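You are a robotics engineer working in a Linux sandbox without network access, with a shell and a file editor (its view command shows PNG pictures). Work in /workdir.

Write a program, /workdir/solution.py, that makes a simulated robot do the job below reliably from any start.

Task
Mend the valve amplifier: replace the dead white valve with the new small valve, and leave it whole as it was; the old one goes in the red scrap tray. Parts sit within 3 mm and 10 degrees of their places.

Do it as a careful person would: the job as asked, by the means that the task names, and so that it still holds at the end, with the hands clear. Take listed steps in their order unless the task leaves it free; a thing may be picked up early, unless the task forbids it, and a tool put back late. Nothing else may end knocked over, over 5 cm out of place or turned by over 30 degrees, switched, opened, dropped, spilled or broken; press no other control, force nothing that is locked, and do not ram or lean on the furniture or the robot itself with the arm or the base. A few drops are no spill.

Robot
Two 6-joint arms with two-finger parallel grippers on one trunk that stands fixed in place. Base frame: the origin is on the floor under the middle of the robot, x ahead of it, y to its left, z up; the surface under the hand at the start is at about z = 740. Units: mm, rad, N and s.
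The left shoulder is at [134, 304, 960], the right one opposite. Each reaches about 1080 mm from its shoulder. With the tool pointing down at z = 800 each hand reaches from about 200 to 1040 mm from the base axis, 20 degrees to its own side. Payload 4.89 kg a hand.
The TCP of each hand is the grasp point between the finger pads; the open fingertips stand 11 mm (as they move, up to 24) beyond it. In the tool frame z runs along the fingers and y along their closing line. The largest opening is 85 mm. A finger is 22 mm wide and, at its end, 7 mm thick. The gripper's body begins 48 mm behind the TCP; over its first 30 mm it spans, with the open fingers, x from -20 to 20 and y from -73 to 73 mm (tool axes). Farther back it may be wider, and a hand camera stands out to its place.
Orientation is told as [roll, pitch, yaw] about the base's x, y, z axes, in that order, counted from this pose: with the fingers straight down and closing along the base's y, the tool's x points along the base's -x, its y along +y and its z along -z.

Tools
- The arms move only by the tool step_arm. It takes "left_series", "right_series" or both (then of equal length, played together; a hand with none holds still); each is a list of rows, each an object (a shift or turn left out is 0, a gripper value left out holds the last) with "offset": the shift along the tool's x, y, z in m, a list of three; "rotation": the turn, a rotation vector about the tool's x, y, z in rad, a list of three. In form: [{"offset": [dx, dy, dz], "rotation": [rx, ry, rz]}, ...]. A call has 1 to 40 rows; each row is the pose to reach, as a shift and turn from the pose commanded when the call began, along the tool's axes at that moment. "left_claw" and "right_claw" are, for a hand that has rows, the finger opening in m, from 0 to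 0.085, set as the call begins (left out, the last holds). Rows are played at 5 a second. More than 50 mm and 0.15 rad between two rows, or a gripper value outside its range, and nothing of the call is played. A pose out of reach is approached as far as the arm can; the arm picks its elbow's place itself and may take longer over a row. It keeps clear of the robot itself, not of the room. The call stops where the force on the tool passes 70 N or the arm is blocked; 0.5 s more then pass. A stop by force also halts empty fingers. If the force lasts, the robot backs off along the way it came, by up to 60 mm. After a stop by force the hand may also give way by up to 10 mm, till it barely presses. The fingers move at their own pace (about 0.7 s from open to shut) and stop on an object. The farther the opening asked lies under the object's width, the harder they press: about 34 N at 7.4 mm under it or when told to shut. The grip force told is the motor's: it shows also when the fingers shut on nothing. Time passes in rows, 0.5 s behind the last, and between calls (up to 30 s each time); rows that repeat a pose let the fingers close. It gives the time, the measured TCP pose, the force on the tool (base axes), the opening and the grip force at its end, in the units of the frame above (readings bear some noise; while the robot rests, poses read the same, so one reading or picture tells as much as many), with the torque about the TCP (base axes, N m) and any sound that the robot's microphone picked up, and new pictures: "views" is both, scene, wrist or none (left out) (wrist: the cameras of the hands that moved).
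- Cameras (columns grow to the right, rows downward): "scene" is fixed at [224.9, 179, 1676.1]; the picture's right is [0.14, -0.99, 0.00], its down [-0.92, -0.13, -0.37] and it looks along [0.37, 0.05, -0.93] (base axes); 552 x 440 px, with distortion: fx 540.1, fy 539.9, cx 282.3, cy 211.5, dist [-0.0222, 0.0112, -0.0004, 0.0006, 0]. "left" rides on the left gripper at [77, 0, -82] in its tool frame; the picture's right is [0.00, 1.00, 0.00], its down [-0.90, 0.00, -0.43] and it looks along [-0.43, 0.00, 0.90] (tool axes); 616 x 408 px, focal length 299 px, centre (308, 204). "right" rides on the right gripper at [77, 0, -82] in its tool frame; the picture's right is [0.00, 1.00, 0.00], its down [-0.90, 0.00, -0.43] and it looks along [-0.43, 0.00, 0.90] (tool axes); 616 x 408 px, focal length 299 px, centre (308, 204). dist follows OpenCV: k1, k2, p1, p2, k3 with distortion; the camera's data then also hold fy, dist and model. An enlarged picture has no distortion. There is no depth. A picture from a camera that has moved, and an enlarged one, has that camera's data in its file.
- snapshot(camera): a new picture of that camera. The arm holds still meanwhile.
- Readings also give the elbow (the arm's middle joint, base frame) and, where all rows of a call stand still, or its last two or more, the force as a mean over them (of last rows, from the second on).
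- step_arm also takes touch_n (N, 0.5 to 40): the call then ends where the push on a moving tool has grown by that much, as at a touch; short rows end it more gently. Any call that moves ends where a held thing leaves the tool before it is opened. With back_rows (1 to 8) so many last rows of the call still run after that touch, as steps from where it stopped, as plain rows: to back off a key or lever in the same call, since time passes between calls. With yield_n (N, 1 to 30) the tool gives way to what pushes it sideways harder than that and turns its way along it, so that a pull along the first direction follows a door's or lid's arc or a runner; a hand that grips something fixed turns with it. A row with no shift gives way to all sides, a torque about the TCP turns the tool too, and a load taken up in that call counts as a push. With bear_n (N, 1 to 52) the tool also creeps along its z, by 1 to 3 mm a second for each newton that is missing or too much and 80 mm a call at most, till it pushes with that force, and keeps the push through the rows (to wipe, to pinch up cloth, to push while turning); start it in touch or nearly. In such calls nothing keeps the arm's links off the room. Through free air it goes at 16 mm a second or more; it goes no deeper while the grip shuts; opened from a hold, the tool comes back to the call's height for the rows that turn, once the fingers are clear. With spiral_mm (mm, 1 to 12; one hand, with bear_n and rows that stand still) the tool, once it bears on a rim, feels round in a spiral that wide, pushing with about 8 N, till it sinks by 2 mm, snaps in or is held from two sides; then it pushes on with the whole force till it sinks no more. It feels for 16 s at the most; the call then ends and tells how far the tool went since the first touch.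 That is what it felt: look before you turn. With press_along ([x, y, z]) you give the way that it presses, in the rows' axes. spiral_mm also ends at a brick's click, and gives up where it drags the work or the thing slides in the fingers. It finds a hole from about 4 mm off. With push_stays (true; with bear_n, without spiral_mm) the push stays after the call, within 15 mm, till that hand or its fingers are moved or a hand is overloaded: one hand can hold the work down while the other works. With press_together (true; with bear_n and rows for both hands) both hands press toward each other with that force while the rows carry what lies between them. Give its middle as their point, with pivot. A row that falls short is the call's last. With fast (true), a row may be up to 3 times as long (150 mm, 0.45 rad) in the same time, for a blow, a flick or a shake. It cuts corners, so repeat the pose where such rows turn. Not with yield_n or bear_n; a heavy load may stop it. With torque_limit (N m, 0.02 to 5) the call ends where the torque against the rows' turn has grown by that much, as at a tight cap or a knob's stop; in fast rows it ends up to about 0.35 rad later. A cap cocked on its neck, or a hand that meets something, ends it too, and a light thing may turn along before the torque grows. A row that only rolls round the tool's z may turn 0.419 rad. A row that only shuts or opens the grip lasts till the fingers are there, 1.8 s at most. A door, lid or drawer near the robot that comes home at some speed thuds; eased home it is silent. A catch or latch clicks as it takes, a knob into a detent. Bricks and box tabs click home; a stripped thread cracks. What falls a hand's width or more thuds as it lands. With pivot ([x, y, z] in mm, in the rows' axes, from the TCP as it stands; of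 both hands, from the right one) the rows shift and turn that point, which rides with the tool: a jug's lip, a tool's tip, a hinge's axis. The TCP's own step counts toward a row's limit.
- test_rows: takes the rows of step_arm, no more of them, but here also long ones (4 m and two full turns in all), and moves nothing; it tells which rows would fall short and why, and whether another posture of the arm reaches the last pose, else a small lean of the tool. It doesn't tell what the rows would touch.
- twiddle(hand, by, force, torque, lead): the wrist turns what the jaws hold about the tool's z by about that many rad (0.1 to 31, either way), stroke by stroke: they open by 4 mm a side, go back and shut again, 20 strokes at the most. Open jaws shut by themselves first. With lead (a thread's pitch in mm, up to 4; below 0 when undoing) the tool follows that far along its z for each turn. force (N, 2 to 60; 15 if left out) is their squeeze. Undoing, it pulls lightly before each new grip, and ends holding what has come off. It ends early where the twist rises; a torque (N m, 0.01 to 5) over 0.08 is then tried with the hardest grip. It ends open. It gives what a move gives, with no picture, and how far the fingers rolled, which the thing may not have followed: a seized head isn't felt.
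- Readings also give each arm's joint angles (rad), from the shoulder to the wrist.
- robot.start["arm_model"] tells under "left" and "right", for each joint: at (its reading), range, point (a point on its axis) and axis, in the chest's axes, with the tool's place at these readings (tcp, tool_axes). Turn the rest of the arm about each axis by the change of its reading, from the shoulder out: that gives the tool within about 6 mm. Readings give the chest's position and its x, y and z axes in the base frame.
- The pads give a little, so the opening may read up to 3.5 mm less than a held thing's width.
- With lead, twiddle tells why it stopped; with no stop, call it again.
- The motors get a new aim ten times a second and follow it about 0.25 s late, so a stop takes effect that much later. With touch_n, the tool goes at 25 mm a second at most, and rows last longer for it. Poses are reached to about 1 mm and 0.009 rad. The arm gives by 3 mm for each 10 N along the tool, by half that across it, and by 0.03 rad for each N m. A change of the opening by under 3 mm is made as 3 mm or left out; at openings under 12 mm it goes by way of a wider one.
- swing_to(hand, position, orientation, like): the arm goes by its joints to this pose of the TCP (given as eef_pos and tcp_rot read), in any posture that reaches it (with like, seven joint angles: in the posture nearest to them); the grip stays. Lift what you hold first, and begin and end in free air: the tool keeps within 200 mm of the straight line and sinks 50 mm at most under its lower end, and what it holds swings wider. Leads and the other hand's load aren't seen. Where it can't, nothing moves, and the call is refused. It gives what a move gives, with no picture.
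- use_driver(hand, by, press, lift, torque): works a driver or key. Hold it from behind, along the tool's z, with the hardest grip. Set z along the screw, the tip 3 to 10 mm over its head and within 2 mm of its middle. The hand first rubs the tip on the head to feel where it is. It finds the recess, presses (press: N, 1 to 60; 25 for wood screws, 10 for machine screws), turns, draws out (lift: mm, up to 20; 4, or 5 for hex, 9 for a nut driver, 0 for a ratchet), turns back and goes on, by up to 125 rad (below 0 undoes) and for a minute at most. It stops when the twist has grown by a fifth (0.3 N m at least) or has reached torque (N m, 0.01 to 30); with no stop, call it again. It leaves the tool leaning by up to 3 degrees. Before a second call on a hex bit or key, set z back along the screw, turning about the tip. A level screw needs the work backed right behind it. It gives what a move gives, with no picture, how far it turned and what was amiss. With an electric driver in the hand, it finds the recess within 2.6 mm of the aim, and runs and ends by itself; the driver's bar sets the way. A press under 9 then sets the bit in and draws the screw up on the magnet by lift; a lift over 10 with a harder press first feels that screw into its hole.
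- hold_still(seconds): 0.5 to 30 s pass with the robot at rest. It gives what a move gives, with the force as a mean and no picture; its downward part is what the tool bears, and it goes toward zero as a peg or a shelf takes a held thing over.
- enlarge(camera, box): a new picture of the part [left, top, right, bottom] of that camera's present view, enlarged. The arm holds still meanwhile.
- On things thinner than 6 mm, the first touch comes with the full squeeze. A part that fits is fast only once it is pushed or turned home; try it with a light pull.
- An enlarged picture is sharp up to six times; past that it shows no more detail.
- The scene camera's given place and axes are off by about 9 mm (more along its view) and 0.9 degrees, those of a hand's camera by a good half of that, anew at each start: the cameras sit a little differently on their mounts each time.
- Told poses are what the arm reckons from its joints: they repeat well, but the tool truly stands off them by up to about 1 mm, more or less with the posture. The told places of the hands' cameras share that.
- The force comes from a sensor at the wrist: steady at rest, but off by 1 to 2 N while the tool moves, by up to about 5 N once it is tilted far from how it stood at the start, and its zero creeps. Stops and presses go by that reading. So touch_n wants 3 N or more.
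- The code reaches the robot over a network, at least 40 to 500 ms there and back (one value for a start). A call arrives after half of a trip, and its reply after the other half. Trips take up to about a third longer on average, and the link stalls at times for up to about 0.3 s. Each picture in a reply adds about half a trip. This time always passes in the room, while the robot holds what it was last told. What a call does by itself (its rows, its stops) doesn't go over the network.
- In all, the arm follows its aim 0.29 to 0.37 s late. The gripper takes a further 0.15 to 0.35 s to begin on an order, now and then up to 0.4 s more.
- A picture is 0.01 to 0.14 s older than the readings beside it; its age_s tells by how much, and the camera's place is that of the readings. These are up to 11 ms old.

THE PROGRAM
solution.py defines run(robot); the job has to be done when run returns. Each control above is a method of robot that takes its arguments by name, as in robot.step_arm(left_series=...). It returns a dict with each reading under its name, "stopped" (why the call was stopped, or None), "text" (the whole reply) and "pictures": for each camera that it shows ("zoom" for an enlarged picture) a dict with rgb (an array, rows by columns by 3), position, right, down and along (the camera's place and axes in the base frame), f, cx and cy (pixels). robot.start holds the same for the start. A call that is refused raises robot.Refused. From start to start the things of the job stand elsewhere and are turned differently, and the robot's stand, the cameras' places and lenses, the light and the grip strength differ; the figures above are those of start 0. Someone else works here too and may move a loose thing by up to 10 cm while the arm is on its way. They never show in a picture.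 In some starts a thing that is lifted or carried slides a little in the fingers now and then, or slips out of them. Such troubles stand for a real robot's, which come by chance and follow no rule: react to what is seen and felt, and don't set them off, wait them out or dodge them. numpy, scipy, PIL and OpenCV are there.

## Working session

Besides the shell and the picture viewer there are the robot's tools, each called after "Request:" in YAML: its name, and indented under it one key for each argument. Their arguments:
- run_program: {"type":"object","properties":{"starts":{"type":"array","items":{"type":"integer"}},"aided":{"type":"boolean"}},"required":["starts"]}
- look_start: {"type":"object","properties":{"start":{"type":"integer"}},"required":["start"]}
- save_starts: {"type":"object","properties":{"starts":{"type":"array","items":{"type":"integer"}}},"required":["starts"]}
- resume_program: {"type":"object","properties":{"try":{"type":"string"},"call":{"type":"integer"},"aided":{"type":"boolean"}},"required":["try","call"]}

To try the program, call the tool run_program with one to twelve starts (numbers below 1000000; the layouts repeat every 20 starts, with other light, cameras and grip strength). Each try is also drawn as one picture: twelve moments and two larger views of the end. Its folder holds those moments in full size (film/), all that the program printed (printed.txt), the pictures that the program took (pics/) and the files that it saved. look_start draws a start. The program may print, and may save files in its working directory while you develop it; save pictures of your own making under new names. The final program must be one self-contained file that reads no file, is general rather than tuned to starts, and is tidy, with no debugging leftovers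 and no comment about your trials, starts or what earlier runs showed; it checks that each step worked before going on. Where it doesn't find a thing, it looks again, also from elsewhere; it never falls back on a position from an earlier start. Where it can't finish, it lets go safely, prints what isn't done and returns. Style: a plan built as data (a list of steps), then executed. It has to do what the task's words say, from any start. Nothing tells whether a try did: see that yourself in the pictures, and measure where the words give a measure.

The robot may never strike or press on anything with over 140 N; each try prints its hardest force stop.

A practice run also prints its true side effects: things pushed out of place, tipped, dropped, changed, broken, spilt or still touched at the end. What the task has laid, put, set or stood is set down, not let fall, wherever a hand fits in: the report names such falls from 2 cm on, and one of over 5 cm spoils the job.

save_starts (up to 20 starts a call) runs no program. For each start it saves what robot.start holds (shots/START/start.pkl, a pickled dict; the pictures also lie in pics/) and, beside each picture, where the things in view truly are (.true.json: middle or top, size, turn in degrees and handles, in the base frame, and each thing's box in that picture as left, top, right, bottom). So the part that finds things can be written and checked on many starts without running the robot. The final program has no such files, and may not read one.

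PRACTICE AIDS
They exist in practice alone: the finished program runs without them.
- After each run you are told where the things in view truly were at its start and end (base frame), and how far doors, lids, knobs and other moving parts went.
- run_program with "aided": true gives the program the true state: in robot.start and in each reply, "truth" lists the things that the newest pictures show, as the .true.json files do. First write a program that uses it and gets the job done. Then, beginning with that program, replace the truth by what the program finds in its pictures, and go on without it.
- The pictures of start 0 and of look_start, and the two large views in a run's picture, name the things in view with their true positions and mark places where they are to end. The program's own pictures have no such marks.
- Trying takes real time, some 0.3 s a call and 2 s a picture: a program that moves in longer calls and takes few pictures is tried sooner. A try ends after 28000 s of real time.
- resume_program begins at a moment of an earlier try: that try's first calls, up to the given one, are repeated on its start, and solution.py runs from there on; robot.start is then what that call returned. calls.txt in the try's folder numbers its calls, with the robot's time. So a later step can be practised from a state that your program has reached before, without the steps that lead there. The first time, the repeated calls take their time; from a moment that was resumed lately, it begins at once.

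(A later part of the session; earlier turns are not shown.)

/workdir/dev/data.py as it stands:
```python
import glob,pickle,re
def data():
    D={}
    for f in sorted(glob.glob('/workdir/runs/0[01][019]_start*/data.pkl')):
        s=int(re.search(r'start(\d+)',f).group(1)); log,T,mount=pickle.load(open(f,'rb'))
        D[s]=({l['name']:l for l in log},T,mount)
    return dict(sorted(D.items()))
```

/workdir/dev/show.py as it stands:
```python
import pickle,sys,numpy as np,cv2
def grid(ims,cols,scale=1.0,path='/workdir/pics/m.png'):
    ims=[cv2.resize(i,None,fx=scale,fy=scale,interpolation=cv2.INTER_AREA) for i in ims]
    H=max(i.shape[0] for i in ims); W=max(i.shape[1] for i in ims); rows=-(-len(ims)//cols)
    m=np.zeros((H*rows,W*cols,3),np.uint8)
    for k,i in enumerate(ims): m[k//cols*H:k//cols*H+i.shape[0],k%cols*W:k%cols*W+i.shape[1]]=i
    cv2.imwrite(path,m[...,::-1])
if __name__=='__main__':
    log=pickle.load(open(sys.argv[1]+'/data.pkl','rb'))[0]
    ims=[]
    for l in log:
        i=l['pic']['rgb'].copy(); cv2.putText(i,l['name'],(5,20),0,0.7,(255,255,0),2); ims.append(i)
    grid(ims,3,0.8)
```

Request:
run_program:
  starts: [1,3,4,5,8,15]
  aided: true

```text
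start 1: the program ran to its end; ended at 148 s after 76 calls; force stops 0; side effects: new valve is still touched; picture: runs/015_start1/film.png
truly, at the start (base frame, mm): big power valve middle [825.0, 232.0, 848.0], turned -90.0 degrees; big power valve middle [825.0, 292.0, 848.0], turned -90.0 degrees; new small valve middle [772.0, 471.0, 756.0], turned 113.0 degrees; blue shielding can middle [825.0, 115.0, 841.0], turned -90.0 degrees; dead white valve middle [825.0, 115.0, 839.0], turned -90.0 degrees; scrap tray top [773.0, -78.0, 744.0], turned -92.0 degrees
truly, at the end (base frame, mm): big power valve middle [825.0, 232.0, 848.0], turned -90.0 degrees; big power valve middle [825.0, 292.0, 848.0], turned -90.0 degrees; new small valve middle [669.0, 295.0, 796.0], turned 80.0 degrees; blue shielding can middle [674.0, 71.0, 786.0], turned -90.0 degrees; dead white valve middle [770.0, -86.0, 760.0], turned 86.0 degrees; scrap tray top [773.0, -78.0, 744.0], turned -92.0 degrees; valve block middle [835.0, 392.0, 751.0], turned -98.0 degrees; valve amplifier chassis middle [856.0, 170.0, 803.0], turned -90.0 degrees; valve leaflet middle [1078.0, 178.0, 873.0], turned -91.0 degrees; red scrap tray middle [773.0, -78.0, 756.0], turned -92.0 degrees
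set down short 0.24420701609199114
set down short -0.38431844574142815
set down short -1.3946426901649147
stand the new valve in its block: the arm has no room there
stand the new valve in its block: the arm has no room there
stand the new valve in its block: the arm has no room there
Not done: stand the new valve in its block; push the new valve home; put the can back on; check the work and draw back

start 3: the program ran to its end; ended at 228 s after 108 calls; force stops 0; side effects: none; picture: runs/015_start3/film.png
truly, at the start (base frame, mm): big power valve middle [625.0, 332.0, 848.0], turned -90.0 degrees; big power valve middle [625.0, 392.0, 848.0], turned -90.0 degrees; new small valve middle [721.0, 613.0, 756.0], turned 40.0 degrees; blue shielding can middle [625.0, 215.0, 841.0], turned -90.0 degrees; dead white valve middle [625.0, 215.0, 839.0], turned -90.0 degrees; scrap tray top [566.0, 22.0, 744.0], turned -100.0 degrees; red scrap tray middle [566.0, 22.0, 756.0], turned -100.0 degrees; red jack plug middle [594.0, -111.0, 747.0], turned 179.0 degrees; yellow jack plug middle [638.0, -93.0, 747.0], turned 179.0 degrees; green jack plug middle [682.0, -109.0, 747.0], turned 179.0 degrees
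truly, at the end (base frame, mm): big power valve middle [625.0, 332.0, 848.0], turned -90.0 degrees; big power valve middle [625.0, 392.0, 848.0], turned -90.0 degrees; new small valve middle [625.0, 215.0, 839.0], turned -90.0 degrees; blue shielding can middle [625.0, 215.0, 841.0], turned -90.0 degrees; dead white valve middle [570.0, 30.0, 760.0], turned -103.0 degrees; scrap tray top [566.0, 22.0, 744.0], turned -100.0 degrees; valve amplifier chassis middle [656.0, 270.0, 803.0], turned -90.0 degrees; red scrap tray middle [566.0, 22.0, 756.0], turned -100.0 degrees; valve leaflet middle [909.0, 328.0, 873.0], turned -82.0 degrees; valve block middle [633.0, 497.0, 751.0], turned -82.0 degrees; yellow jack plug middle [638.0, -93.0, 747.0], turned 179.0 degrees; red jack plug middle [594.0, -111.0, 747.0], turned 179.0 degrees; green jack plug middle [682.0, -109.0, 747.0], turned 179.0 degrees; purple jack plug middle [726.0, -99.0, 747.0], turned 179.0 degrees
set down short 0.06456740780743075
set down short 0.2550231529935445
set down short -0.01680935238425718
short 3.149036767776124
pushed 1.5490367677761014  snap
short 1.1155406911672117
pushed -9.08445930883272  snap
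can 0.8921517133712769 [ 0.7  0.1 -2.2]
The valve is replaced.

start 4: the program ran to its end; ended at 246 s after 104 calls; force stops 0; side effects: none; picture: runs/015_start4/film.png
truly, at the start (base frame, mm): big power valve middle [675.0, 232.0, 848.0], turned -90.0 degrees; big power valve middle [675.0, 292.0, 848.0], turned -90.0 degrees; new small valve middle [495.0, 314.0, 756.0], turned -118.0 degrees; blue shielding can middle [675.0, 115.0, 841.0], turned -90.0 degrees; dead white valve middle [675.0, 115.0, 839.0], turned -90.0 degrees; scrap tray top [602.0, -85.0, 744.0], turned -88.0 degrees; red scrap tray middle [602.0, -85.0, 756.0], turned -88.0 degrees; red jack plug middle [644.0, -211.0, 747.0], turned 179.0 degrees; yellow jack plug middle [688.0, -193.0, 747.0], turned 179.0 degrees; valve amplifier chassis middle [706.0, 170.0, 803.0], turned -90.0 degrees; green jack plug middle [732.0, -209.0, 747.0], turned 179.0 degrees; valve block middle [783.0, 444.0, 751.0], turned -100.0 degrees; purple jack plug middle [776.0, -199.0, 747.0], turned 179.0 degrees
truly, at the end (base frame, mm): big power valve middle [675.0, 232.0, 848.0], turned -90.0 degrees; big power valve middle [675.0, 292.0, 848.0], turned -90.0 degrees; new small valve middle [784.0, 445.0, 791.0], turned -177.0 degrees; blue shielding can middle [524.0, 70.0, 786.0], turned -90.0 degrees; dead white valve middle [604.0, -93.0, 760.0], turned -85.0 degrees; scrap tray top [602.0, -85.0, 744.0], turned -88.0 degrees; valve block middle [783.0, 444.0, 751.0], turned -100.0 degrees; valve leaflet middle [974.0, 245.0, 873.0], turned -88.0 degrees; valve amplifier chassis middle [706.0, 170.0, 803.0], turned -90.0 degrees; red jack plug middle [644.0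, -211.0, 747.0], turned 179.0 degrees
set down short 0.10664114726967
set down short 0.15891285763075302
set down short 3.2672557871408117
push the new valve home: the new valve's stripe is not to be seen
push the new valve home: the new valve's stripe is not to be seen
push the new valve home: the new valve's stripe is not to be seen
Not done: push the new valve home; put the can back on; check the work and draw back

start 5: the program ran to its end; ended at 123 s after 63 calls; force stops 0; side effects: none; picture: runs/015_start5/film.png
truly, at the start (base frame, mm): big power valve middle [675.0, 232.0, 848.0], turned -90.0 degrees; big power valve middle [675.0, 292.0, 848.0], turned -90.0 degrees; new small valve middle [771.0, 514.0, 756.0], turned 62.0 degrees; blue shielding can middle [675.0, 115.0, 841.0], turned -90.0 degrees; dead white valve middle [675.0, 115.0, 839.0], turned -90.0 degrees; scrap tray top [674.0, -74.0, 744.0], turned -84.0 degrees; red scrap tray middle [674.0, -74.0, 756.0], turned -84.0 degrees
truly, at the end (base frame, mm): big power valve middle [675.0, 232.0, 848.0], turned -90.0 degrees; big power valve middle [675.0, 292.0, 848.0], turned -90.0 degrees; new small valve middle [771.0, 514.0, 756.0], turned 62.0 degrees; blue shielding can middle [524.0, 70.0, 786.0], turned -90.0 degrees; dead white valve middle [673.0, -67.0, 760.0], turned 100.0 degrees; scrap tray top [674.0, -74.0, 744.0], turned -84.0 degrees; valve block middle [757.0, 397.0, 751.0], turned -119.0 degrees; valve amplifier chassis middle [706.0, 170.0, 803.0], turned -90.0 degrees; valve leaflet middle [961.0, 85.0, 873.0], turned -99.0 degrees; red jack plug middle [644.0, -211.0, 747.0], turned 179.0 degrees
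set down short 0.18850477945602506
set down short -0.31793869540047126
stand the new valve in its block: the arm has no room there
stand the new valve in its block: the arm has no room there
stand the new valve in its block: the arm has no room there
Not done: stand the new valve in its block; push the new valve home; put the can back on; check the work and draw back

start 8: the program ran to its end; ended at 151 s after 79 calls; force stops 0; side effects: new valve is still touched; picture: runs/015_start8/film.png
truly, at the start (base frame, mm): big power valve middle [825.0, 232.0, 848.0], turned -90.0 degrees; big power valve middle [825.0, 292.0, 848.0], turned -90.0 degrees; new small valve middle [728.0, 454.0, 756.0], turned -76.0 degrees; blue shielding can middle [825.0, 115.0, 841.0], turned -90.0 degrees; dead white valve middle [825.0, 115.0, 839.0], turned -90.0 degrees; scrap tray top [909.0, -87.0, 744.0], turned -85.0 degrees
truly, at the end (base frame, mm): big power valve middle [825.0, 232.0, 848.0], turned -90.0 degrees; big power valve middle [825.0, 292.0, 848.0], turned -90.0 degrees; new small valve middle [858.0, 395.0, 824.0], turned 175.0 degrees; blue shielding can middle [674.0, 70.0, 786.0], turned -90.0 degrees; dead white valve middle [907.0, -96.0, 760.0], turned 94.0 degrees; scrap tray top [909.0, -87.0, 744.0], turned -85.0 degrees; valve block middle [859.0, 394.0, 751.0], turned -75.0 degrees; valve amplifier chassis middle [856.0, 170.0, 803.0], turned -90.0 degrees; valve leaflet middle [1170.0, 89.0, 873.0], turned -91.0 degrees
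set down short 0.022654061277648907
set down short -0.4083863186012877
stand the new valve in its block: the new valve is not where it was
set down short 12.262759181850356
stand the new valve in its block: the new valve found no footing
set down short 12.00561841238175
stand the new valve in its block: the new valve found no footing
Not done: stand the new valve in its block; push the new valve home; put the can back on; check the work and draw back

start 15: the program crashed; ended at 185 s after 103 calls; force stops 0; side effects: none; picture: runs/015_start15/film.png
truly, at the start (base frame, mm): big power valve middle [625.0, 232.0, 848.0], turned -90.0 degrees; big power valve middle [625.0, 292.0, 848.0], turned -90.0 degrees; new small valve middle [534.0, 455.0, 756.0], turned 133.0 degrees; blue shielding can middle [625.0, 115.0, 841.0], turned -90.0 degrees; dead white valve middle [625.0, 115.0, 839.0], turned -90.0 degrees; scrap tray top [620.0, -64.0, 744.0], turned -87.0 degrees; red scrap tray middle [620.0, -64.0, 756.0], turned -87.0 degrees; valve block middle [565.0, 407.0, 751.0], turned -115.0 degrees; valve amplifier chassis middle [656.0, 170.0, 803.0], turned -90.0 degrees; yellow jack plug middle [638.0, -193.0, 747.0], turned 179.0 degrees; red jack plug middle [594.0, -211.0, 747.0], turned 179.0 degrees; green jack plug middle [682.0, -209.0, 747.0], turned 179.0 degrees; purple jack plug middle [726.0, -199.0, 747.0], turned 179.0 degrees
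truly, at the end (base frame, mm): big power valve middle [625.0, 232.0, 848.0], turned -90.0 degrees; big power valve middle [625.0, 292.0, 848.0], turned -90.0 degrees; new small valve middle [371.0, 310.0, 756.0], turned -159.0 degrees; blue shielding can middle [475.0, 69.0, 786.0], turned -90.0 degrees; dead white valve middle [618.0, -72.0, 760.0], turned 91.0 degrees; scrap tray top [620.0, -64.0, 744.0], turned -87.0 degrees; valve block middle [565.0, 407.0, 751.0], turned -115.0 degrees; valve amplifier chassis middle [656.0, 170.0, 803.0], turned -90.0 degrees; red scrap tray middle [620.0, -64.0, 756.0], turned -87.0 degrees; red jack plug middle [594.0, -211.0, 747.0], turned 179.0 degrees; valve leaflet middle [938.0, 237.0, 873.0], turned -78.0 degrees; yellow jack plug middle [638.0, -193.0, 747.0], turned 179.0 degrees
set down short 0.7062330051591061
set down short -0.4258404606611066
stand the new valve in its block: the new valve is not where it was
set down short 1.9560545896614485
set down short 0.4011465692924503
push the new valve home: the new valve has slipped out of the fingers
Traceback (most recent call last):
  File "solution.py", line 1405, in run
    _run(_Robot(robot))
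    ~~~~^^^^^^^^^^^^^^^
  File "solution.py", line 1322, in run
    step.action(job)
    ~~~~~~~~~~~^^^^^
  File "solution.py", line 1398, in act
    _say("STEP", step.name); _jobs[:] = [job]; return step.action(job)
                                                      ~~~~~~~~~~~^^^^^
  File "solution.py", line 1248, in fit_new
    self.stand_up(new)
    ~~~~~~~~~~~~~^^^^^
  File "solution.py", line 1119, in stand_up
    self.pick_up(part, self.stands(part))
    ~~~~~~~~~~~~^^^^^^^^^^^^^^^^^^^^^^^^^
  File "solution.py", line 1104, in pick_up
    seen = self.glance(template, part.pose, (part.name, "chassis"))
  File "solution.py", line 893, in glance
    return search([view], template, centre, reach, 3, template.yaw_of(pose), 0.3 if reach < 20 else math.pi)
  File "solution.py", line 1368, in search
    f = _search(views, t, *a, **k)
  File "solution.py", line 594, in search
    yaws = yaw + np.arange(-swing, swing + 1e-3, turn) if template.period else [yaw]
           ~~~~^~~~~~~~~~~~~~~~~~~~~~~~~~~~~~~~~~~~~~~
TypeError: unsupported operand type(s) for +: 'NoneType' and 'float'
```

```bash
cd /workdir && dev/lg 015_start1 50 999 | grep -v "  align" | cut -c1-150; echo ======; dev/lg 015_start5 50 999 | cut -c1-150;  echo ======; dev/lg 015_start8 50 999 | cut -c1-150
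```

```text
[ 50 100.5] search [16] base 0.85 [770.5 -80.8 760. ] 163
[ 50 100.5] note dead valve tray mid [770.5 -80.8 760. ] z[-95. 30. 0.]
[ 50 100.5] STEP stand the new valve in its block
[ 51 106.8] reach cost 0.27 [855.5 392.1 875.3] z[-34 0 -94] x[-94 0 34] cpu 0.3
[ 52 106.8] search [17] hole 0.77 [835.8 392.4 740. ] -7
[ 52 106.8] note new valve lost mid [773.3 473.8 756. ] z[76. 64. 0.]
[ 53 108.9] reach cost 0.85 [790.6 421.8 881.5] z[-32 39 -87] x[-94 0 34] cpu 0.0
[ 54 108.9] search [18] base 0.94 [774.4 474.7 756. ] 37
[ 54 108.9] note new valve lying mid [774.4 474.7 756. ] z[80. 61. 0.]
[ 55 112.7] reach cost 0.79 [751. 456.8 811.8] z[ 47 36 -81] x[-64 -49 -59] cpu 0.1
[ 56 112.7] search [19] base 0.87 [774.1 473.2 756. ] 37
[ 59 118.5] truth new small valve [771.0, 472.0, 756.0] 116.0 92
[ 59 118.5] held new valve in tool [ 43.4 -0. -17.9] z[-81 0 59] x[-59 0 -81]
[ 60 118.5] align 20 0.59 [739.2 447.4 754.4] z[80 60 1] x[ -1 -1 100]
[ 60 118.5] held new valve in tool [ 45.6 -0.6 -17.6] z[-81 0 58] x[-58 0 -81]
[ 61 121.3] truth new small valve [771.0, 472.0, 796.0] 116.0 92
[ 62 123.9] truth new small valve [673.0, 294.0, 792.0] 77.0 93
[ 62 123.9] reach cost 0.19 [679.2 295.2 803.2] z[ 58 0 -81] x[-81 0 -58] cpu 0.0
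[ 63 123.9] align 21 0.83 [634.9 293.6 790.9] z[100 1 -1] x[ 1 1 100]
[ 63 123.9] align 21 0.81 [634.6 293.6 791.2] z[100 1 -1] x[ 1 1 100]
[ 63 123.9] align 21 0.81 [635.3 293.6 790.7] z[100 1 0] x[ 0 1 100]
[ 63 123.9] align 21 0.80 [634.5 293.6 791.2] z[100 1 -1] x[ 1 1 100]
[ 63 123.9] align 21 0.74 [634.2 293.6 791.5] z[100 1 -1] x[ 1 1 100]
[ 63 123.9] held new valve in tool [ 43.9 -0.6 -16.3] z[-81 0 58] x[-58 0 -81]
[ 64 125.4] truth new small valve [670.0, 295.0, 782.0] 79.0 92
[ 65 128.8] arm 19 {'touch_n': 5} [677.6, 295.1, 767.0] [-0.005, -0.629, 0.002] F [-2.7, 0.3, 2.6] o 28.4 stopped in row 14 (left hand): TOUCH
[ 65 128.8] truth new small valve [670.0, 295.0, 756.0] 79.0 92
[ 65 128.8] PRINT set down short -1.3946426901649147
[ 66 130.5] note new valve lying mid [674.9 294.6 756. ] z[100. 0. 0.]
[ 67 132.7] note new valve lost mid [674.9 294.6 756. ] z[100. 0. 0.]
[ 68 135.3] reach cost 0.18 [695.8 295. 891.3] z[-34 0 -94] x[-94 0 34] cpu 0.0
[ 69 135.3] search [22] base 0.93 [671.6 295.1 756. ] 5
[ 69 135.3] note new valve lying mid [671.6 295.1 756. ] z[100. 9. 0.]
[ 70 139.0] reach cost 2.76 [718.5 308.9 822.3] z[-31 -16 -94] x[-95 -4 32] cpu 1.8
[ 71 139.0] search [23] base 0.91 [669.5 294.1 756. ] -1
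[ 74 144.9] truth new small valve [670.0, 295.0, 756.0] 80.0 92
[ 74 144.9] held new valve in tool [64.3 -0. 38.5] z[-94 0 -33] x[ 33 -14 -93]
[ 75 144.9] align 24 0.87 [626.7 291. 758.1] z[100 9 -3] x[ 3 0 100]
[ 75 144.9] held new valve in tool [66.9 0.2 37.2] z[-95 0 -30] x[ 30 -14 -94]
[ 76 147.7] truth new small valve [669.0, 295.0, 796.0] 80.0 92
[ 76 147.7] PRINT stand the new valve in its block: the arm has no room there
[ 76 147.7] STEP stand the new valve in its block
[ 76 147.7] PRINT stand the new valve in its block: the arm has no room there
[ 76 147.7] STEP stand the new valve in its block
[ 76 147.7] PRINT stand the new valve in its block: the arm has no room there
[ 76 147.7] PRINT Not done: stand the new valve in its block; push the new valve home; put the can back on; check the work and draw back
======
[ 50 104.9] reach cost 0.29 [696. -74. 895.3] z[-34 0 -94] x[-94 0 34] cpu 0.1
[ 51 104.9] search [16] base 0.95 [674.3 -67.2 760. ] -166
[ 51 104.9] note dead valve tray mid [674.3 -67.2 760. ] z[-97. -24. 0.]
[ 51 104.9] STEP stand the new valve in its block
[ 52 109.4] reach cost 0.60 [775.6 387.6 875.3] z[-30 16 -94] x[-82 45 34] cpu 0.1
[ 53 109.4] search [17] hole 0.78 [758.1 397.3 740. ] -34
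[ 53 109.4] note new valve lost mid [739.9 526.1 756. ] z[-95. 30. 0.]
[ 54 111.7] reach cost 0.84 [757.1 473.9 881.4] z[-32 39 -87] x[-94 0 34] cpu 0.0
[ 55 111.7] search [18] base 0.89 [766.5 514.4 756. ] 158
[ 55 111.7] note new valve lying mid [766.5 514.4 756. ] z[-93. 37. 0.]
[ 55 111.7] PRINT stand the new valve in its block: the arm has no room there
[ 55 111.7] STEP stand the new valve in its block
[ 56 114.8] reach cost 0.54 [776.4 387.3 875.3] z[-30 16 -94] x[-82 45 34] cpu 0.0
[ 57 114.8] search [19] hole 0.78 [758.4 398.2 740. ] -29
[ 57 114.8] note new valve lost mid [766.5 514.4 756. ] z[-93. 37. 0.]
[ 58 117.1] reach cost 0.84 [783.8 462.1 881.4] z[-32 39 -87] x[-94 0 34] cpu 0.0
[ 59 117.1] search [20] base 0.95 [773.7 513. 756. ] -14
[ 59 117.1] note new valve lying mid [773.7 513. 756. ] z[ 97. -24. 0.]
[ 59 117.1] PRINT stand the new valve in its block: the arm has no room there
[ 59 117.1] STEP stand the new valve in its block
[ 60 120.3] reach cost 0.54 [776.7 388.2 875.3] z[-30 16 -94] x[-82 45 34] cpu 0.0
[ 61 120.3] search [21] hole 0.78 [757.7 397.1 740. ] -28
[ 61 120.3] note new valve lost mid [773.7 513. 756. ] z[ 97. -24. 0.]
[ 62 122.6] reach cost 0.84 [791. 460.7 881.4] z[-32 39 -87] x[-94 0 34] cpu 0.1
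[ 63 122.6] search [22] base 0.95 [772.1 513.6 756. ] -13
[ 63 122.6] note new valve lying mid [772.1 513.6 756. ] z[ 97. -23. 0.]
[ 63 122.6] PRINT stand the new valve in its block: the arm has no room there
[ 63 122.6] PRINT Not done: stand the new valve in its block; push the new valve home; put the can back on; check the work and draw back
======
[ 50 99.9] search [16] base 0.88 [914.4 -95.7 760. ] 178
[ 50 99.9] note dead valve tray mid [914.4 -95.7 760. ] z[-100. 4. 0.]
[ 50 99.9] STEP stand the new valve in its block
[ 51 105.1] reach cost 0.46 [851.8 393.5 877.1] z[-15 0 -99] x[-99 0 15] cpu 0.2
[ 52 105.1] search [17] hole 0.81 [858.2 392.2 740. ] 16
[ 52 105.1] note new valve lost mid [725.9 453.3 756. ] z[-92. -39. 0.]
[ 53 107.1] reach cost 0.43 [746.1 426.7 889.1] z[-34 20 -92] x[-94 0 34] cpu 0.0
[ 54 107.1] search [18] base 0.96 [730. 455.1 756. ] -160
[ 54 107.1] note new valve lying mid [730. 455.1 756. ] z[-94. -35. 0.]
[ 55 113.0] reach cost 0.93 [709.4 437.4 823.5] z[ 15 20 -97] x[-93 -31 -21] cpu 0.1
[ 56 113.0] search [19] base 0.84 [739. 458.1 756. ] -153
[ 56 113.0] PRINT stand the new valve in its block: the new valve is not where it was
[ 56 113.0] STEP stand the new valve in its block
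[ 57 115.1] reach cost 0.49 [852. 392.4 877.1] z[-15 0 -99] x[-99 0 15] cpu 0.0
[ 58 115.1] search [20] hole 0.81 [857.7 394.3 740. ] 17
[ 58 115.1] note new valve lost mid [730. 455.1 756. ] z[-94. -35. 0.]
[ 59 117.1] reach cost 0.42 [750.3 428.5 889.1] z[-34 20 -92] x[-94 0 34] cpu 0.0
[ 60 117.1] search [21] base 0.96 [729.7 456. 756. ] -158
[ 60 117.1] note new valve lying mid [729.7 456. 756. ] z[-92. -38. 0.]
[ 61 125.9] reach cost 1.83 [677.5 443.6 815.4] z[ 57 11 -81] x[73 39 57] cpu 3.4
[ 62 125.9] search [22] base 0.94 [727.6 454.2 756. ] -156
[ 65 131.4] truth new small valve [728.0, 455.0, 756.0] -79.0 92
[ 65 131.4] held new valve in tool [44.6 0. 49. ] z[-82 0 -58] x[ 57 14 -81]
[ 66 131.4] align 23 0.90 [767.4 471.3 757. ] z[-92 -38 -1] x[ -1 -1 100]
[ 66 131.4] held new valve in tool [43.2 0.1 46.9] z[-83 0 -56] x[ 56 14 -82]
[ 67 134.0] truth new small valve [728.0, 455.0, 796.0] -79.0 92
[ 68 140.2] truth new small valve [859.0, 394.0, 825.0] 174.0 2
[ 68 140.2] reach cost 0.37 [843.5 392.2 845.2] z[ 82 12 -56] x[-56 -8 -83] cpu 0.1
[ 69 140.2] search [24] hole 0.69 [861.3 392.5 740. ] 16
[ 70 140.2] align 25 0.88 [859. 393.4 783.6] z[ -1 0 100] x[-100 1 -1]
[ 70 140.2] align 25 0.31 [858.5 393.3 776.1] z[ -1 0 100] x[-100 1 -1]
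[ 70 140.2] align 25 0.53 [858. 393.3 791.5] z[ 0 0 100] x[-100 1 0]
[ 70 140.2] align 25 0.38 [857.8 393.1 768. ] z[ 0 0 100] x[-100 1 0]
[ 70 140.2] align 25 0.29 [859.1 393.4 775.1] z[ -1 0 100] x[-100 1 -1]
[ 70 140.2] held new valve in tool [42.1 -0.2 47.3] z[-82 0 -58] x[ 57 14 -81]
[ 71 141.8] truth new small valve [858.0, 395.0, 814.0] 174.0 2
[ 72 143.5] arm 19 {'touch_n': 5} [842.9, 392.9, 821.9] [-0.002, -0.955, 0.138] F [1.6, -2.8, 2.0] o 28.5 stopped in row 6 (left hand): TOUCH
[ 72 143.5] truth new small valve [858.0, 395.0, 802.0] 174.0 2
[ 72 143.5] PRINT set down short 12.262759181850356
[ 73 144.8] truth new small valve [859.0, 395.0, 824.0] 175.0 2
[ 73 144.8] PRINT stand the new valve in its block: the new valve found no footing
[ 73 144.8] STEP stand the new valve in its block
[ 74 146.1] truth new small valve [859.0, 395.0, 825.0] 175.0 2
[ 74 146.1] reach cost 0.02 [843.3 392.5 844.6] z[ 81 11 -58] x[-57 -8 -82] cpu 0.0
[ 75 146.1] search [26] hole 0.70 [860.7 391.6 740. ] 19
[ 76 146.1] align 27 0.92 [857.9 394.4 783.2] z[ 0 0 100] x[-100 -1 0]
[ 76 146.1] align 27 0.30 [857.8 394.3 775.6] z[ 0 0 100] x[-100 -1 0]
[ 76 146.1] align 27 0.47 [857.5 394.4 791.4] z[ 1 0 100] x[-100 -1 1]
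[ 76 146.1] align 27 0.38 [857.5 394.1 768.3] z[ 1 0 100] x[-100 -1 1]
[ 76 146.1] align 27 0.30 [858.2 394.4 776.2] z[ 0 0 100] x[-100 -1 0]
[ 76 146.1] held new valve in tool [42. -0.3 47.4] z[-82 0 -58] x[ 57 14 -81]
[ 77 147.7] truth new small valve [859.0, 395.0, 814.0] 174.0 2
[ 78 149.5] arm 19 {'touch_n': 5} [842.9, 392.5, 821.7] [0.01, -0.963, 0.129] F [1.9, -2.8, 1.6] o 28.5 stopped in row 6 (left hand): TOUCH
[ 78 149.5] truth new small valve [858.0, 395.0, 802.0] 174.0 2
[ 78 149.5] PRINT set down short 12.00561841238175
[ 79 150.7] truth new small valve [858.0, 395.0, 824.0] 175.0 3
[ 79 150.7] PRINT stand the new valve in its block: the new valve found no footing
[ 79 150.7] PRINT Not done: stand the new valve in its block; push the new valve home; put the can back on; check the work and draw back
```

```bash
cd /workdir && dev/lg 015_start4 50 84 | grep -v "  align .* 0.[0-4]" | cut -c1-150; echo ======; dev/lg 015_start15 50 999 | grep -v "  align .* 0.[0-4]" | head -120| cut -c1-150
```

```text
[ 50 102.4] search [16] base 0.95 [603.5 -91.7 760. ] 4
[ 50 102.4] note dead valve tray mid [603.5 -91.7 760. ] z[100. 7. 0.]
[ 50 102.4] STEP stand the new valve in its block
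[ 51 107.4] reach cost 0.46 [803.6 417.4 873. ] z[-34 20 -92] x[-94 0 34] cpu 0.1
[ 52 107.4] search [17] hole 0.80 [782.4 443.6 740. ] -7
[ 52 107.4] note new valve lost mid [489.9 311. 756. ] z[-98. 19. 0.]
[ 53 112.1] reach cost 0.10 [511.4 311.6 891.4] z[-34 0 -94] x[-94 0 34] cpu 0.2
[ 54 112.1] search [18] base 0.94 [493.5 313.5 756. ] 160
[ 54 112.1] note new valve lying mid [493.5 313.5 756. ] z[-94. 35. 0.]
[ 55 118.7] reach cost 0.63 [454.2 328. 816.6] z[ 43 -16 -89] x[ 84 -31 45] cpu 0.5
[ 56 118.7] search [19] base 0.94 [494.7 312.8 756. ] 159
[ 59 125.2] truth new small valve [495.0, 314.0, 756.0] -123.0 92
[ 59 125.2] held new valve in tool [47.7 0. 37.4] z[-89 0 -45] x[ 45 0 -89]
[ 60 125.2] align 20 0.92 [534.3 297.7 757. ] z[-94 35 -2] x[ -1 1 100]
[ 60 125.2] held new valve in tool [48.8 0.6 36.9] z[-90 0 -44] x[ 44 0 -90]
[ 61 128.4] truth new small valve [494.0, 313.0, 791.0] -141.0 97
[ 62 136.0] truth new small valve [787.0, 445.0, 826.0] -176.0 6
[ 62 136.0] reach cost 0.38 [771.3 440. 843. ] z[ 87 23 -44] x[-42 -11 -90] cpu 0.3
[ 63 136.0] search [21] hole 0.52 [783.1 443.9 740. ] -16
[ 64 136.0] align 22 0.79 [782.4 443.4 784.7] z[ -1 0 100] x[-96 -27 -1]
[ 64 136.0] align 22 0.30 [782.4 443.5 776.2] z[ -1 0 100] x[-96 -27 -1]
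[ 64 136.0] align 22 0.44 [782.2 443.4 791.7] z[ -1 0 100] x[-96 -27 -1]
[ 64 136.0] align 22 0.25 [782.4 443.6 772.7] z[ -1 0 100] x[-96 -27 -1]
[ 64 136.0] align 22 0.20 [782.1 444. 764. ] z[ -1 0 100] x[-96 -27 -1]
[ 64 136.0] held new valve in tool [48.3 -0.3 37.1] z[-90 0 -44] x[ 44 0 -90]
[ 65 138.3] truth new small valve [787.0, 445.0, 813.0] -177.0 7
[ 66 141.3] arm 19 {'touch_n': 5} [770.7, 440.9, 811.0] [-0.003, -1.117, 0.265] F [2.2, -4.3, 2.9] o 28.3 stopped in row 11 (left hand): TOUCH
[ 66 141.3] truth new small valve [787.0, 446.0, 793.0] -177.0 6
[ 66 141.3] PRINT set down short 3.2672557871408117
[ 67 143.2] truth new small valve [784.0, 445.0, 791.0] -177.0 0
[ 67 143.2] note new valve standing mid [782.4 443.6 791. ] z[ 0. 0. 100.]
[ 68 145.5] STEP push the new valve home
[ 69 148.8] reach cost 3.27 [782.4 432.1 863.8] z[ 0 21 -98] x[-100 0 0] cpu 0.2
[ 70 148.8] align 23 0.83 [784.2 444.2 748. ] z[ 0 0 100] x[-97 -26 0]
[ 70 148.8] stripe 23 -0.01 -157.5
[ 71 153.5] reach cost 2.43 [786.4 432.8 863.8] z[ -7 20 -98] x[ 33 -92 -21] cpu 0.2
[ 72 153.5] align 24 0.86 [783.9 444.4 748.1] z[ 0 0 100] x[-97 -26 0]
[ 72 153.5] stripe 24 -0.01 -70.1
[ 73 161.1] reach cost 2.49 [778.5 432.8 863.8] z[ 7 20 -98] x[33 92 21] cpu 0.2
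[ 74 161.1] align 25 0.67 [781.7 441.2 748.2] z[ 0 0 100] x[-97 -26 0]
[ 74 161.1] stripe 25 0.14 43.0
[ 75 167.3] reach cost 3.02 [775.9 434.2 863.8] z[ 12 17 -98] x[-56 -80 -21] cpu 0.2
[ 76 167.3] align 26 0.96 [784.1 444.7 748. ] z[ 0 0 100] x[-97 -26 0]
[ 76 167.3] stripe 26 0.01 -125.2
[ 77 172.6] reach cost 2.63 [785.4 432.5 863.8] z[ -5 20 -98] x[-25 94 21] cpu 0.2
[ 78 172.6] align 27 0.61 [784.5 440.5 748.2] z[ 0 0 100] x[-97 -26 0]
[ 78 172.6] stripe 27 0.14 65.4
[ 79 176.8] reach cost 3.99 [786.4 432.8 863.8] z[ -7 20 -98] x[94 34 0] cpu 0.2
[ 80 176.8] align 28 0.87 [783.9 443.7 747.9] z[ 0 0 100] x[-97 -26 0]
[ 80 176.8] stripe 28 -0.02 0.5
[ 80 176.8] PRINT push the new valve home: the new valve's stripe is not to be seen
[ 80 176.8] STEP push the new valve home
[ 81 183.0] reach cost 3.35 [782.4 432.1 863.8] z[ 0 21 -98] x[-100 0 0] cpu 0.3
[ 82 183.0] align 29 0.78 [784. 444.2 748. ] z[ 0 0 100] x[-97 -26 0]
[ 82 183.0] stripe 29 -0.01 -158.0
[ 83 187.8] reach cost 2.43 [786.4 432.8 863.8] z[ -7 20 -98] x[ 33 -92 -21] cpu 0.2
[ 84 187.8] align 30 0.88 [783.8 444.6 748.1] z[ 0 0 100] x[-97 -26 0]
[ 84 187.8] stripe 30 -0.02 -69.7
======
[ 50 98.2] search [16] base 0.94 [620.1 -71.8 760. ] -178
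[ 50 98.2] note dead valve tray mid [620.1 -71.8 760. ] z[-100. -4. 0.]
[ 50 98.2] STEP stand the new valve in its block
[ 51 103.1] reach cost 0.60 [584.1 398. 875.4] z[-30 16 -94] x[-82 45 34] cpu 0.1
[ 52 103.1] search [17] hole 0.74 [567. 407. 740.] -22
[ 52 103.1] note new valve lost mid [534.4 455.1 756. ] z[64. 77. 0.]
[ 53 105.2] reach cost 0.44 [554.5 428.9 889. ] z[-34 20 -92] x[-94 0 34] cpu 0.0
[ 54 105.2] search [18] base 0.95 [535.6 458.1 756. ] 57
[ 54 105.2] note new valve lying mid [535.6 458.1 756. ] z[54. 84. 0.]
[ 55 109.5] reach cost 2.15 [534.2 456. 817.8] z[ 22 34 -91] x[-50 -77 -41] cpu 0.6
[ 56 109.5] search [19] base 0.89 [541.6 465. 756. ] 58
[ 56 109.5] PRINT stand the new valve in its block: the new valve is not where it was
[ 56 109.5] STEP stand the new valve in its block
[ 57 113.2] reach cost 0.63 [585.6 397.4 875.4] z[-30 16 -94] x[-82 45 34] cpu 0.0
[ 58 113.2] search [20] hole 0.75 [566.6 408.1 740. ] -22
[ 58 113.2] note new valve lost mid [535.6 458.1 756. ] z[54. 84. 0.]
[ 59 115.3] reach cost 0.44 [555.6 431.9 889. ] z[-34 20 -92] x[-94 0 34] cpu 0.0
[ 60 115.3] search [21] base 0.95 [535.3 458.7 756. ] 53
[ 60 115.3] note new valve lying mid [535.3 458.7 756. ] z[61. 79. 0.]
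[ 61 119.0] reach cost 2.52 [549.2 461.3 823.5] z[ 2 25 -97] x[-62 -76 -21] cpu 0.5
[ 62 119.0] search [22] base 0.93 [537.4 460.8 756. ] 55
[ 65 124.4] truth new small valve [534.0, 455.0, 756.0] 134.0 92
[ 65 124.4] held new valve in tool [66.4 -0. 0.8] z[-98 0 21] x[-21 14 -97]
[ 66 124.4] align 23 0.78 [509.3 420.8 756. ] z[61 80 -1] x[ 0 0 100]
[ 66 124.4] held new valve in tool [69.1 -2. -0.2] z[-98 0 22] x[-22 14 -97]
[ 67 127.1] truth new small valve [534.0, 455.0, 795.0] 134.0 92
[ 68 129.8] truth new small valve [474.0, 297.0, 788.0] 113.0 85
[ 68 129.8] reach cost 0.22 [500.1 296.7 805.8] z[ 22 0 -98] x[-98 0 -22] cpu 0.1
[ 69 129.8] align 24 0.47 [431.2 295.5 791.4] z[100 0 0] x[ 0 14 99]
[ 69 129.8] align 24 0.60 [431.4 295.9 787.3] z[100 0 6] x[-6 14 99]
[ 69 129.8] align 24 0.42 [432.5 295.4 791.2] z[100 0 1] x[-1 14 99]
[ 69 129.8] align 24 0.38 [425.5 295.3 792.6] z[100 0 -1] x[ 1 14 99]
[ 69 129.8] align 24 0.15 [414.6 295.2 791.7] z[100 0 0] x[ 0 14 99]
[ 69 129.8] held new valve in tool [70.8 -0.7 3.7] z[-99 0 16] x[-16 14 -98]
[ 70 131.2] truth new small valve [475.0, 295.0, 779.0] 97.0 89
[ 71 134.0] arm 19 {'touch_n': 5} [502.5, 295.8, 772.8] [-0.003, -0.155, 0.0] F [0.4, 0.4, 1.4] o 28.4 stopped in row 11 (left hand): TOUCH
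[ 71 134.0] truth new small valve [476.0, 296.0, 756.0] 95.0 89
[ 71 134.0] PRINT set down short 1.9560545896614485
[ 72 135.7] truth new small valve [478.0, 295.0, 756.0] 79.0 92
[ 72 135.7] note new valve lying mid [475.6 294.7 756. ] z[100. 0. 0.]
[ 73 137.8] note new valve lost mid [475.6 294.7 756. ] z[100. 0. 0.]
[ 74 139.7] reach cost 0.09 [496.6 295.2 891.4] z[-34 0 -94] x[-94 0 34] cpu 0.0
[ 75 139.7] search [25] base 0.94 [479.5 295.6 756. ] 4
[ 75 139.7] note new valve lying mid [479.5 295.6 756. ] z[100. 7. 0.]
[ 76 142.7] reach cost 0.07 [490.5 296.3 820. ] z[ 0 0 -100] x[-100 -7 0] cpu 0.0
[ 77 142.7] search [26] base 0.92 [483.1 297.1 756. ] 6
[ 80 148.9] truth new small valve [478.0, 295.0, 756.0] 83.0 92
[ 80 148.9] held new valve in tool [53.8 -0. 8.3] z[-100 0 0] x[ 0 0 -100]
[ 81 148.9] align 27 0.80 [435.9 292.4 756.1] z[100 7 0] x[ 0 0 100]
[ 81 148.9] held new valve in tool [54.5 -0.1 8.2] z[-100 0 0] x[ 0 0 -100]
[ 82 151.5] truth new small valve [477.0, 295.0, 796.0] 83.0 92
[ 83 152.8] truth new small valve [474.0, 295.0, 791.0] 79.0 92
[ 83 152.8] reach cost 0.16 [487.1 294.8 799.3] z[ 0 0 -100] x[-100 0 0] cpu 0.0
[ 84 152.8] align 28 0.82 [432.5 294.9 790.8] z[100 0 1] x[ -1 0 100]
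[ 84 152.8] align 28 0.79 [432.5 294.9 790.8] z[100 0 1] x[ -1 0 100]
[ 84 152.8] align 28 0.60 [437.3 294.9 792. ] z[100 0 -2] x[ 2 -1 100]
[ 84 152.8] align 28 0.29 [423.5 295. 792.4] z[100 0 -2] x[ 2 -1 100]
[ 84 152.8] align 28 0.19 [411. 295.1 790.7] z[100 0 1] x[ -1 0 100]
[ 84 152.8] held new valve in tool [54.8 -0.2 8.6] z[-100 0 0] x[ 0 0 -100]
[ 85 154.1] truth new small valve [475.0, 295.0, 780.0] 77.0 93
[ 86 157.0] arm 19 {'touch_n': 5} [487.3, 294.8, 764.7] [0.003, 0.005, -0.003] F [-0.6, 0.6, 1.1] o 28.0 stopped in row 11 (left hand): TOUCH
[ 86 157.0] truth new small valve [474.0, 295.0, 756.0] 77.0 93
[ 86 157.0] PRINT set down short 0.4011465692924503
[ 87 158.7] truth new small valve [474.0, 295.0, 756.0] 79.0 92
[ 87 158.7] note new valve lying mid [475.6 294.7 756. ] z[100. 0. 0.]
[ 88 160.7] STEP push the new valve home
[ 88 160.7] note new valve lost mid [475.6 294.7 756. ] z[100. 0. 0.]
[ 89 162.4] reach cost 0.07 [496.6 295.2 891.4] z[-34 0 -94] x[-94 0 34] cpu 0.0
[ 90 162.4] search [29] base 0.94 [474.5 295. 756. ] 4
[ 90 162.4] note new valve lying mid [474.5 295. 756. ] z[100. 7. 0.]
[ 91 165.2] reach cost 3.34 [521.9 307.4 822.3] z[-32 -15 -94] x[-95 -2 32] cpu 0.9
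[ 92 165.2] search [30] base 0.93 [473.6 294.9 756. ] -3
[ 95 170.8] held new valve in tool [64.9 0. 38.1] z[-95 0 -33] x[ 32 -14 -94]
[ 96 170.8] align 31 0.87 [431.5 292.3 757.2] z[100 7 -2] x[ 2 0 100]
[ 96 170.8] held new valve in tool [65.4 0. 37. ] z[-95 0 -31] x[ 31 -14 -94]
[ 97 173.7] arm 9 {} [504.2, 299.5, 810.8] [-0.15, 0.33, 0.019] F [-1.1, -0.5, -0.2] o 18.8 stopped in row 9 (left hand): the held thing left the tool
[ 97 173.7] truth new small valve [486.0, 292.0, 756.0] -68.0 92
[ 97 173.7] note new valve lost mid [473.5 295.4 796.7] z[100. 7. -2.]
[ 97 173.7] PRINT push the new valve home: the new valve has slipped out of the fingers
[ 97 173.7] STEP push the new valve home
[ 97 173.7] note new valve lost mid [473.5 295.4 796.7] z[100. 7. -2.]
[ 98 176.0] reach cost 0.06 [ 479.3 296.3 1034.7] z[-34 0 -94] x[-94 0 34] cpu 0.0
[ 99 176.0] search [32] base 0.93 [488.2 292.4 756. ] 7
[ 99 176.0] search [32] base 0.80 [293.5 201.6 756. ] -74
[ 99 176.0] search [32] base 0.49 [622.6 73.2 811. ] -39
[ 99 176.0] search [32] base 0.54 [584.3 343.7 811. ] -26
[100 182.4] reach cost 0.04 [509.2 292.9 891.4] z[-34 0 -94] x[-94 0 34] cpu 0.0
[101 182.4] search [33] base 0.94 [486.1 292. 756. ] 6
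[101 182.4] note new valve lying mid [486.1 292. 756. ] z[99. 10. 0.]
[102 185.2] truth new small valve [371.0, 310.0, 756.0] -159.0 92
[102 185.2] reach cost 0.07 [497.1 293.1 820. ] z[ 0 0 -100] x[-99 -10 0] cpu 0.0
[103 185.2] Traceback (most recent call last):
 File "solution.py", line 1405, in run
 _run(_Robot(robot))
 ~~~~^^^^^^^^^^^^^^^
 File "solution.py", line 1322, in run
 step.action(job)
 ~~~~~~~~~~~^^^^^
 File "solution.py", line 1398, in act
 _say("STEP", step.name); _jobs[:] = [job]; return step.action(job)
 ~~~~~~~~~~~^^^^^
 File "solution.py", line 1248, in fit_new
 self.stand_up(new)
 ~~~~~~~~~~~~~^^^^^
 File "solution.py", line 1119, in stand_up
 self.pick_up(part, self.stands(part))
 ~~~~~~~~~~~~^^^^^^^^^^^^^^^^^^^^^^^^^
 File "solution.py", line 1104, in pick_up
 seen = self.glance(template, part.pose, (part.name, "chassis"))
 File "solution.py", line 893, in glance
 return search([view], template, centre, reach, 3, template.yaw_of(pose), 0.3 if reach < 20 else math.pi)
 File "solution.py", line 1368, in search
 f = _search(views, t, *a, **k)
 File "solution.py", line 594, in search
 yaws = yaw + np.arange(-swing, swing + 1e-3, turn) if template.period else [yaw]
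 ~~~~^~~~~~~~~~~~~~~~~~~~~~~~~~~~~~~~~~~~~~~
TypeError: unsupported operand type(s) for +: 'NoneType' and 'float'
```

View /workdir/runs/015_start15/film.png

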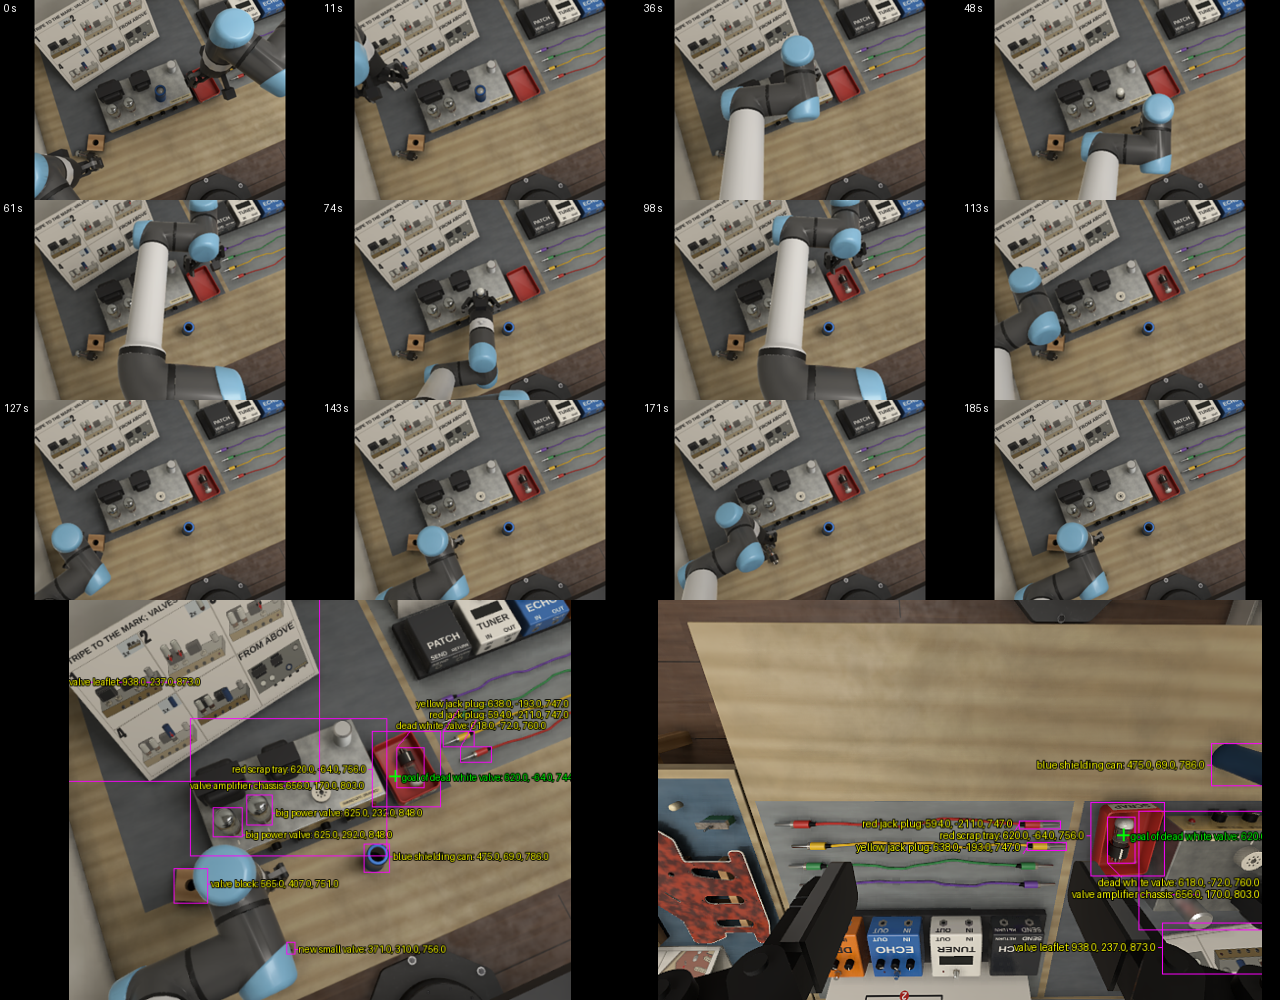

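```bash
cd /workdir && cat dev/shots.py dev/load.py; python dev/shots.py 015_start4 16,21,22,23,25,27 3 0.7
```

```text
import sys,pickle,glob,numpy as np,cv2; sys.path.insert(0,'/workdir/dev')
from show import grid
def render(v,n,marks=True):
    im=v['rgb'].copy()
    if marks:
        b=np.unpackbits(v['blind'])[:im.shape[0]*im.shape[1]].reshape(im.shape[:2])>0
        cs,_=cv2.findContours(b.astype(np.uint8),cv2.RETR_LIST,cv2.CHAIN_APPROX_SIMPLE); cv2.drawContours(im,cs,-1,(255,0,255),1)
        al=[m for m in v['marks'] if m[0]=='a']; best=max(al,key=lambda m:m[1]) if al else None
        for m in v['marks']:
            if m[0]=='a' and m is not best: continue
            for p in m[2]:
                if np.all(np.abs(p)<5000): cv2.circle(im,tuple(np.round(p).astype(int)),1,{'s':(0,255,0),'a':(255,255,0),'t':(255,0,0)}[m[0]],-1)
    cv2.putText(im,str(n),(5,22),0,0.8,(255,255,0),2); return im
if __name__=='__main__':
    S=pickle.load(open(glob.glob('/workdir/runs/'+sys.argv[1])[0]+'/shots.pkl','rb'))
    ns=[]
    for a in sys.argv[2].split(','):
        ns+=range(int(a.split('-')[0]),min(len(S),int(a.split('-')[-1])+1))
    grid([render(S[n],n) for n in ns],int(sys.argv[3]) if len(sys.argv)>3 else 3,float(sys.argv[4]) if len(sys.argv)>4 else 0.75)
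import sys; sys.path.insert(0,'/workdir/dev')
import pickle, time
from data import data; from show import grid
for _f in ('p1_motion','p2_vision'): exec(compile(open(f'/workdir/dev/{_f}.py').read(),_f,'exec'))
np.set_printoptions(precision=2,suppress=True,linewidth=170)
def hand_boxes(l):
    return [(l['tool']@rigid(b[:3]),np.zeros(3),b[3]) for b in hand_balls(l['opening'])[:26]]
def shots(run):
    import glob
    S=pickle.load(open(glob.glob('/workdir/runs/'+run)[0]+'/shots.pkl','rb')); out=[]
    for v in S:
        t=v['told']; w=View(dict(position=t[:3,3],along=t[:3,2],right=t[:3,0],f=v['f'],cx=v['centre'][0]+.5,cy=v['centre'][1]+.5,rgb=v['rgb']),v['error'],v['f']/v['scale'])
        w.tool,w.opening=v['tool'],v['opening']; out.append(w.without(finger_boxes(w.tool,w.opening),1.0))
    return out
```

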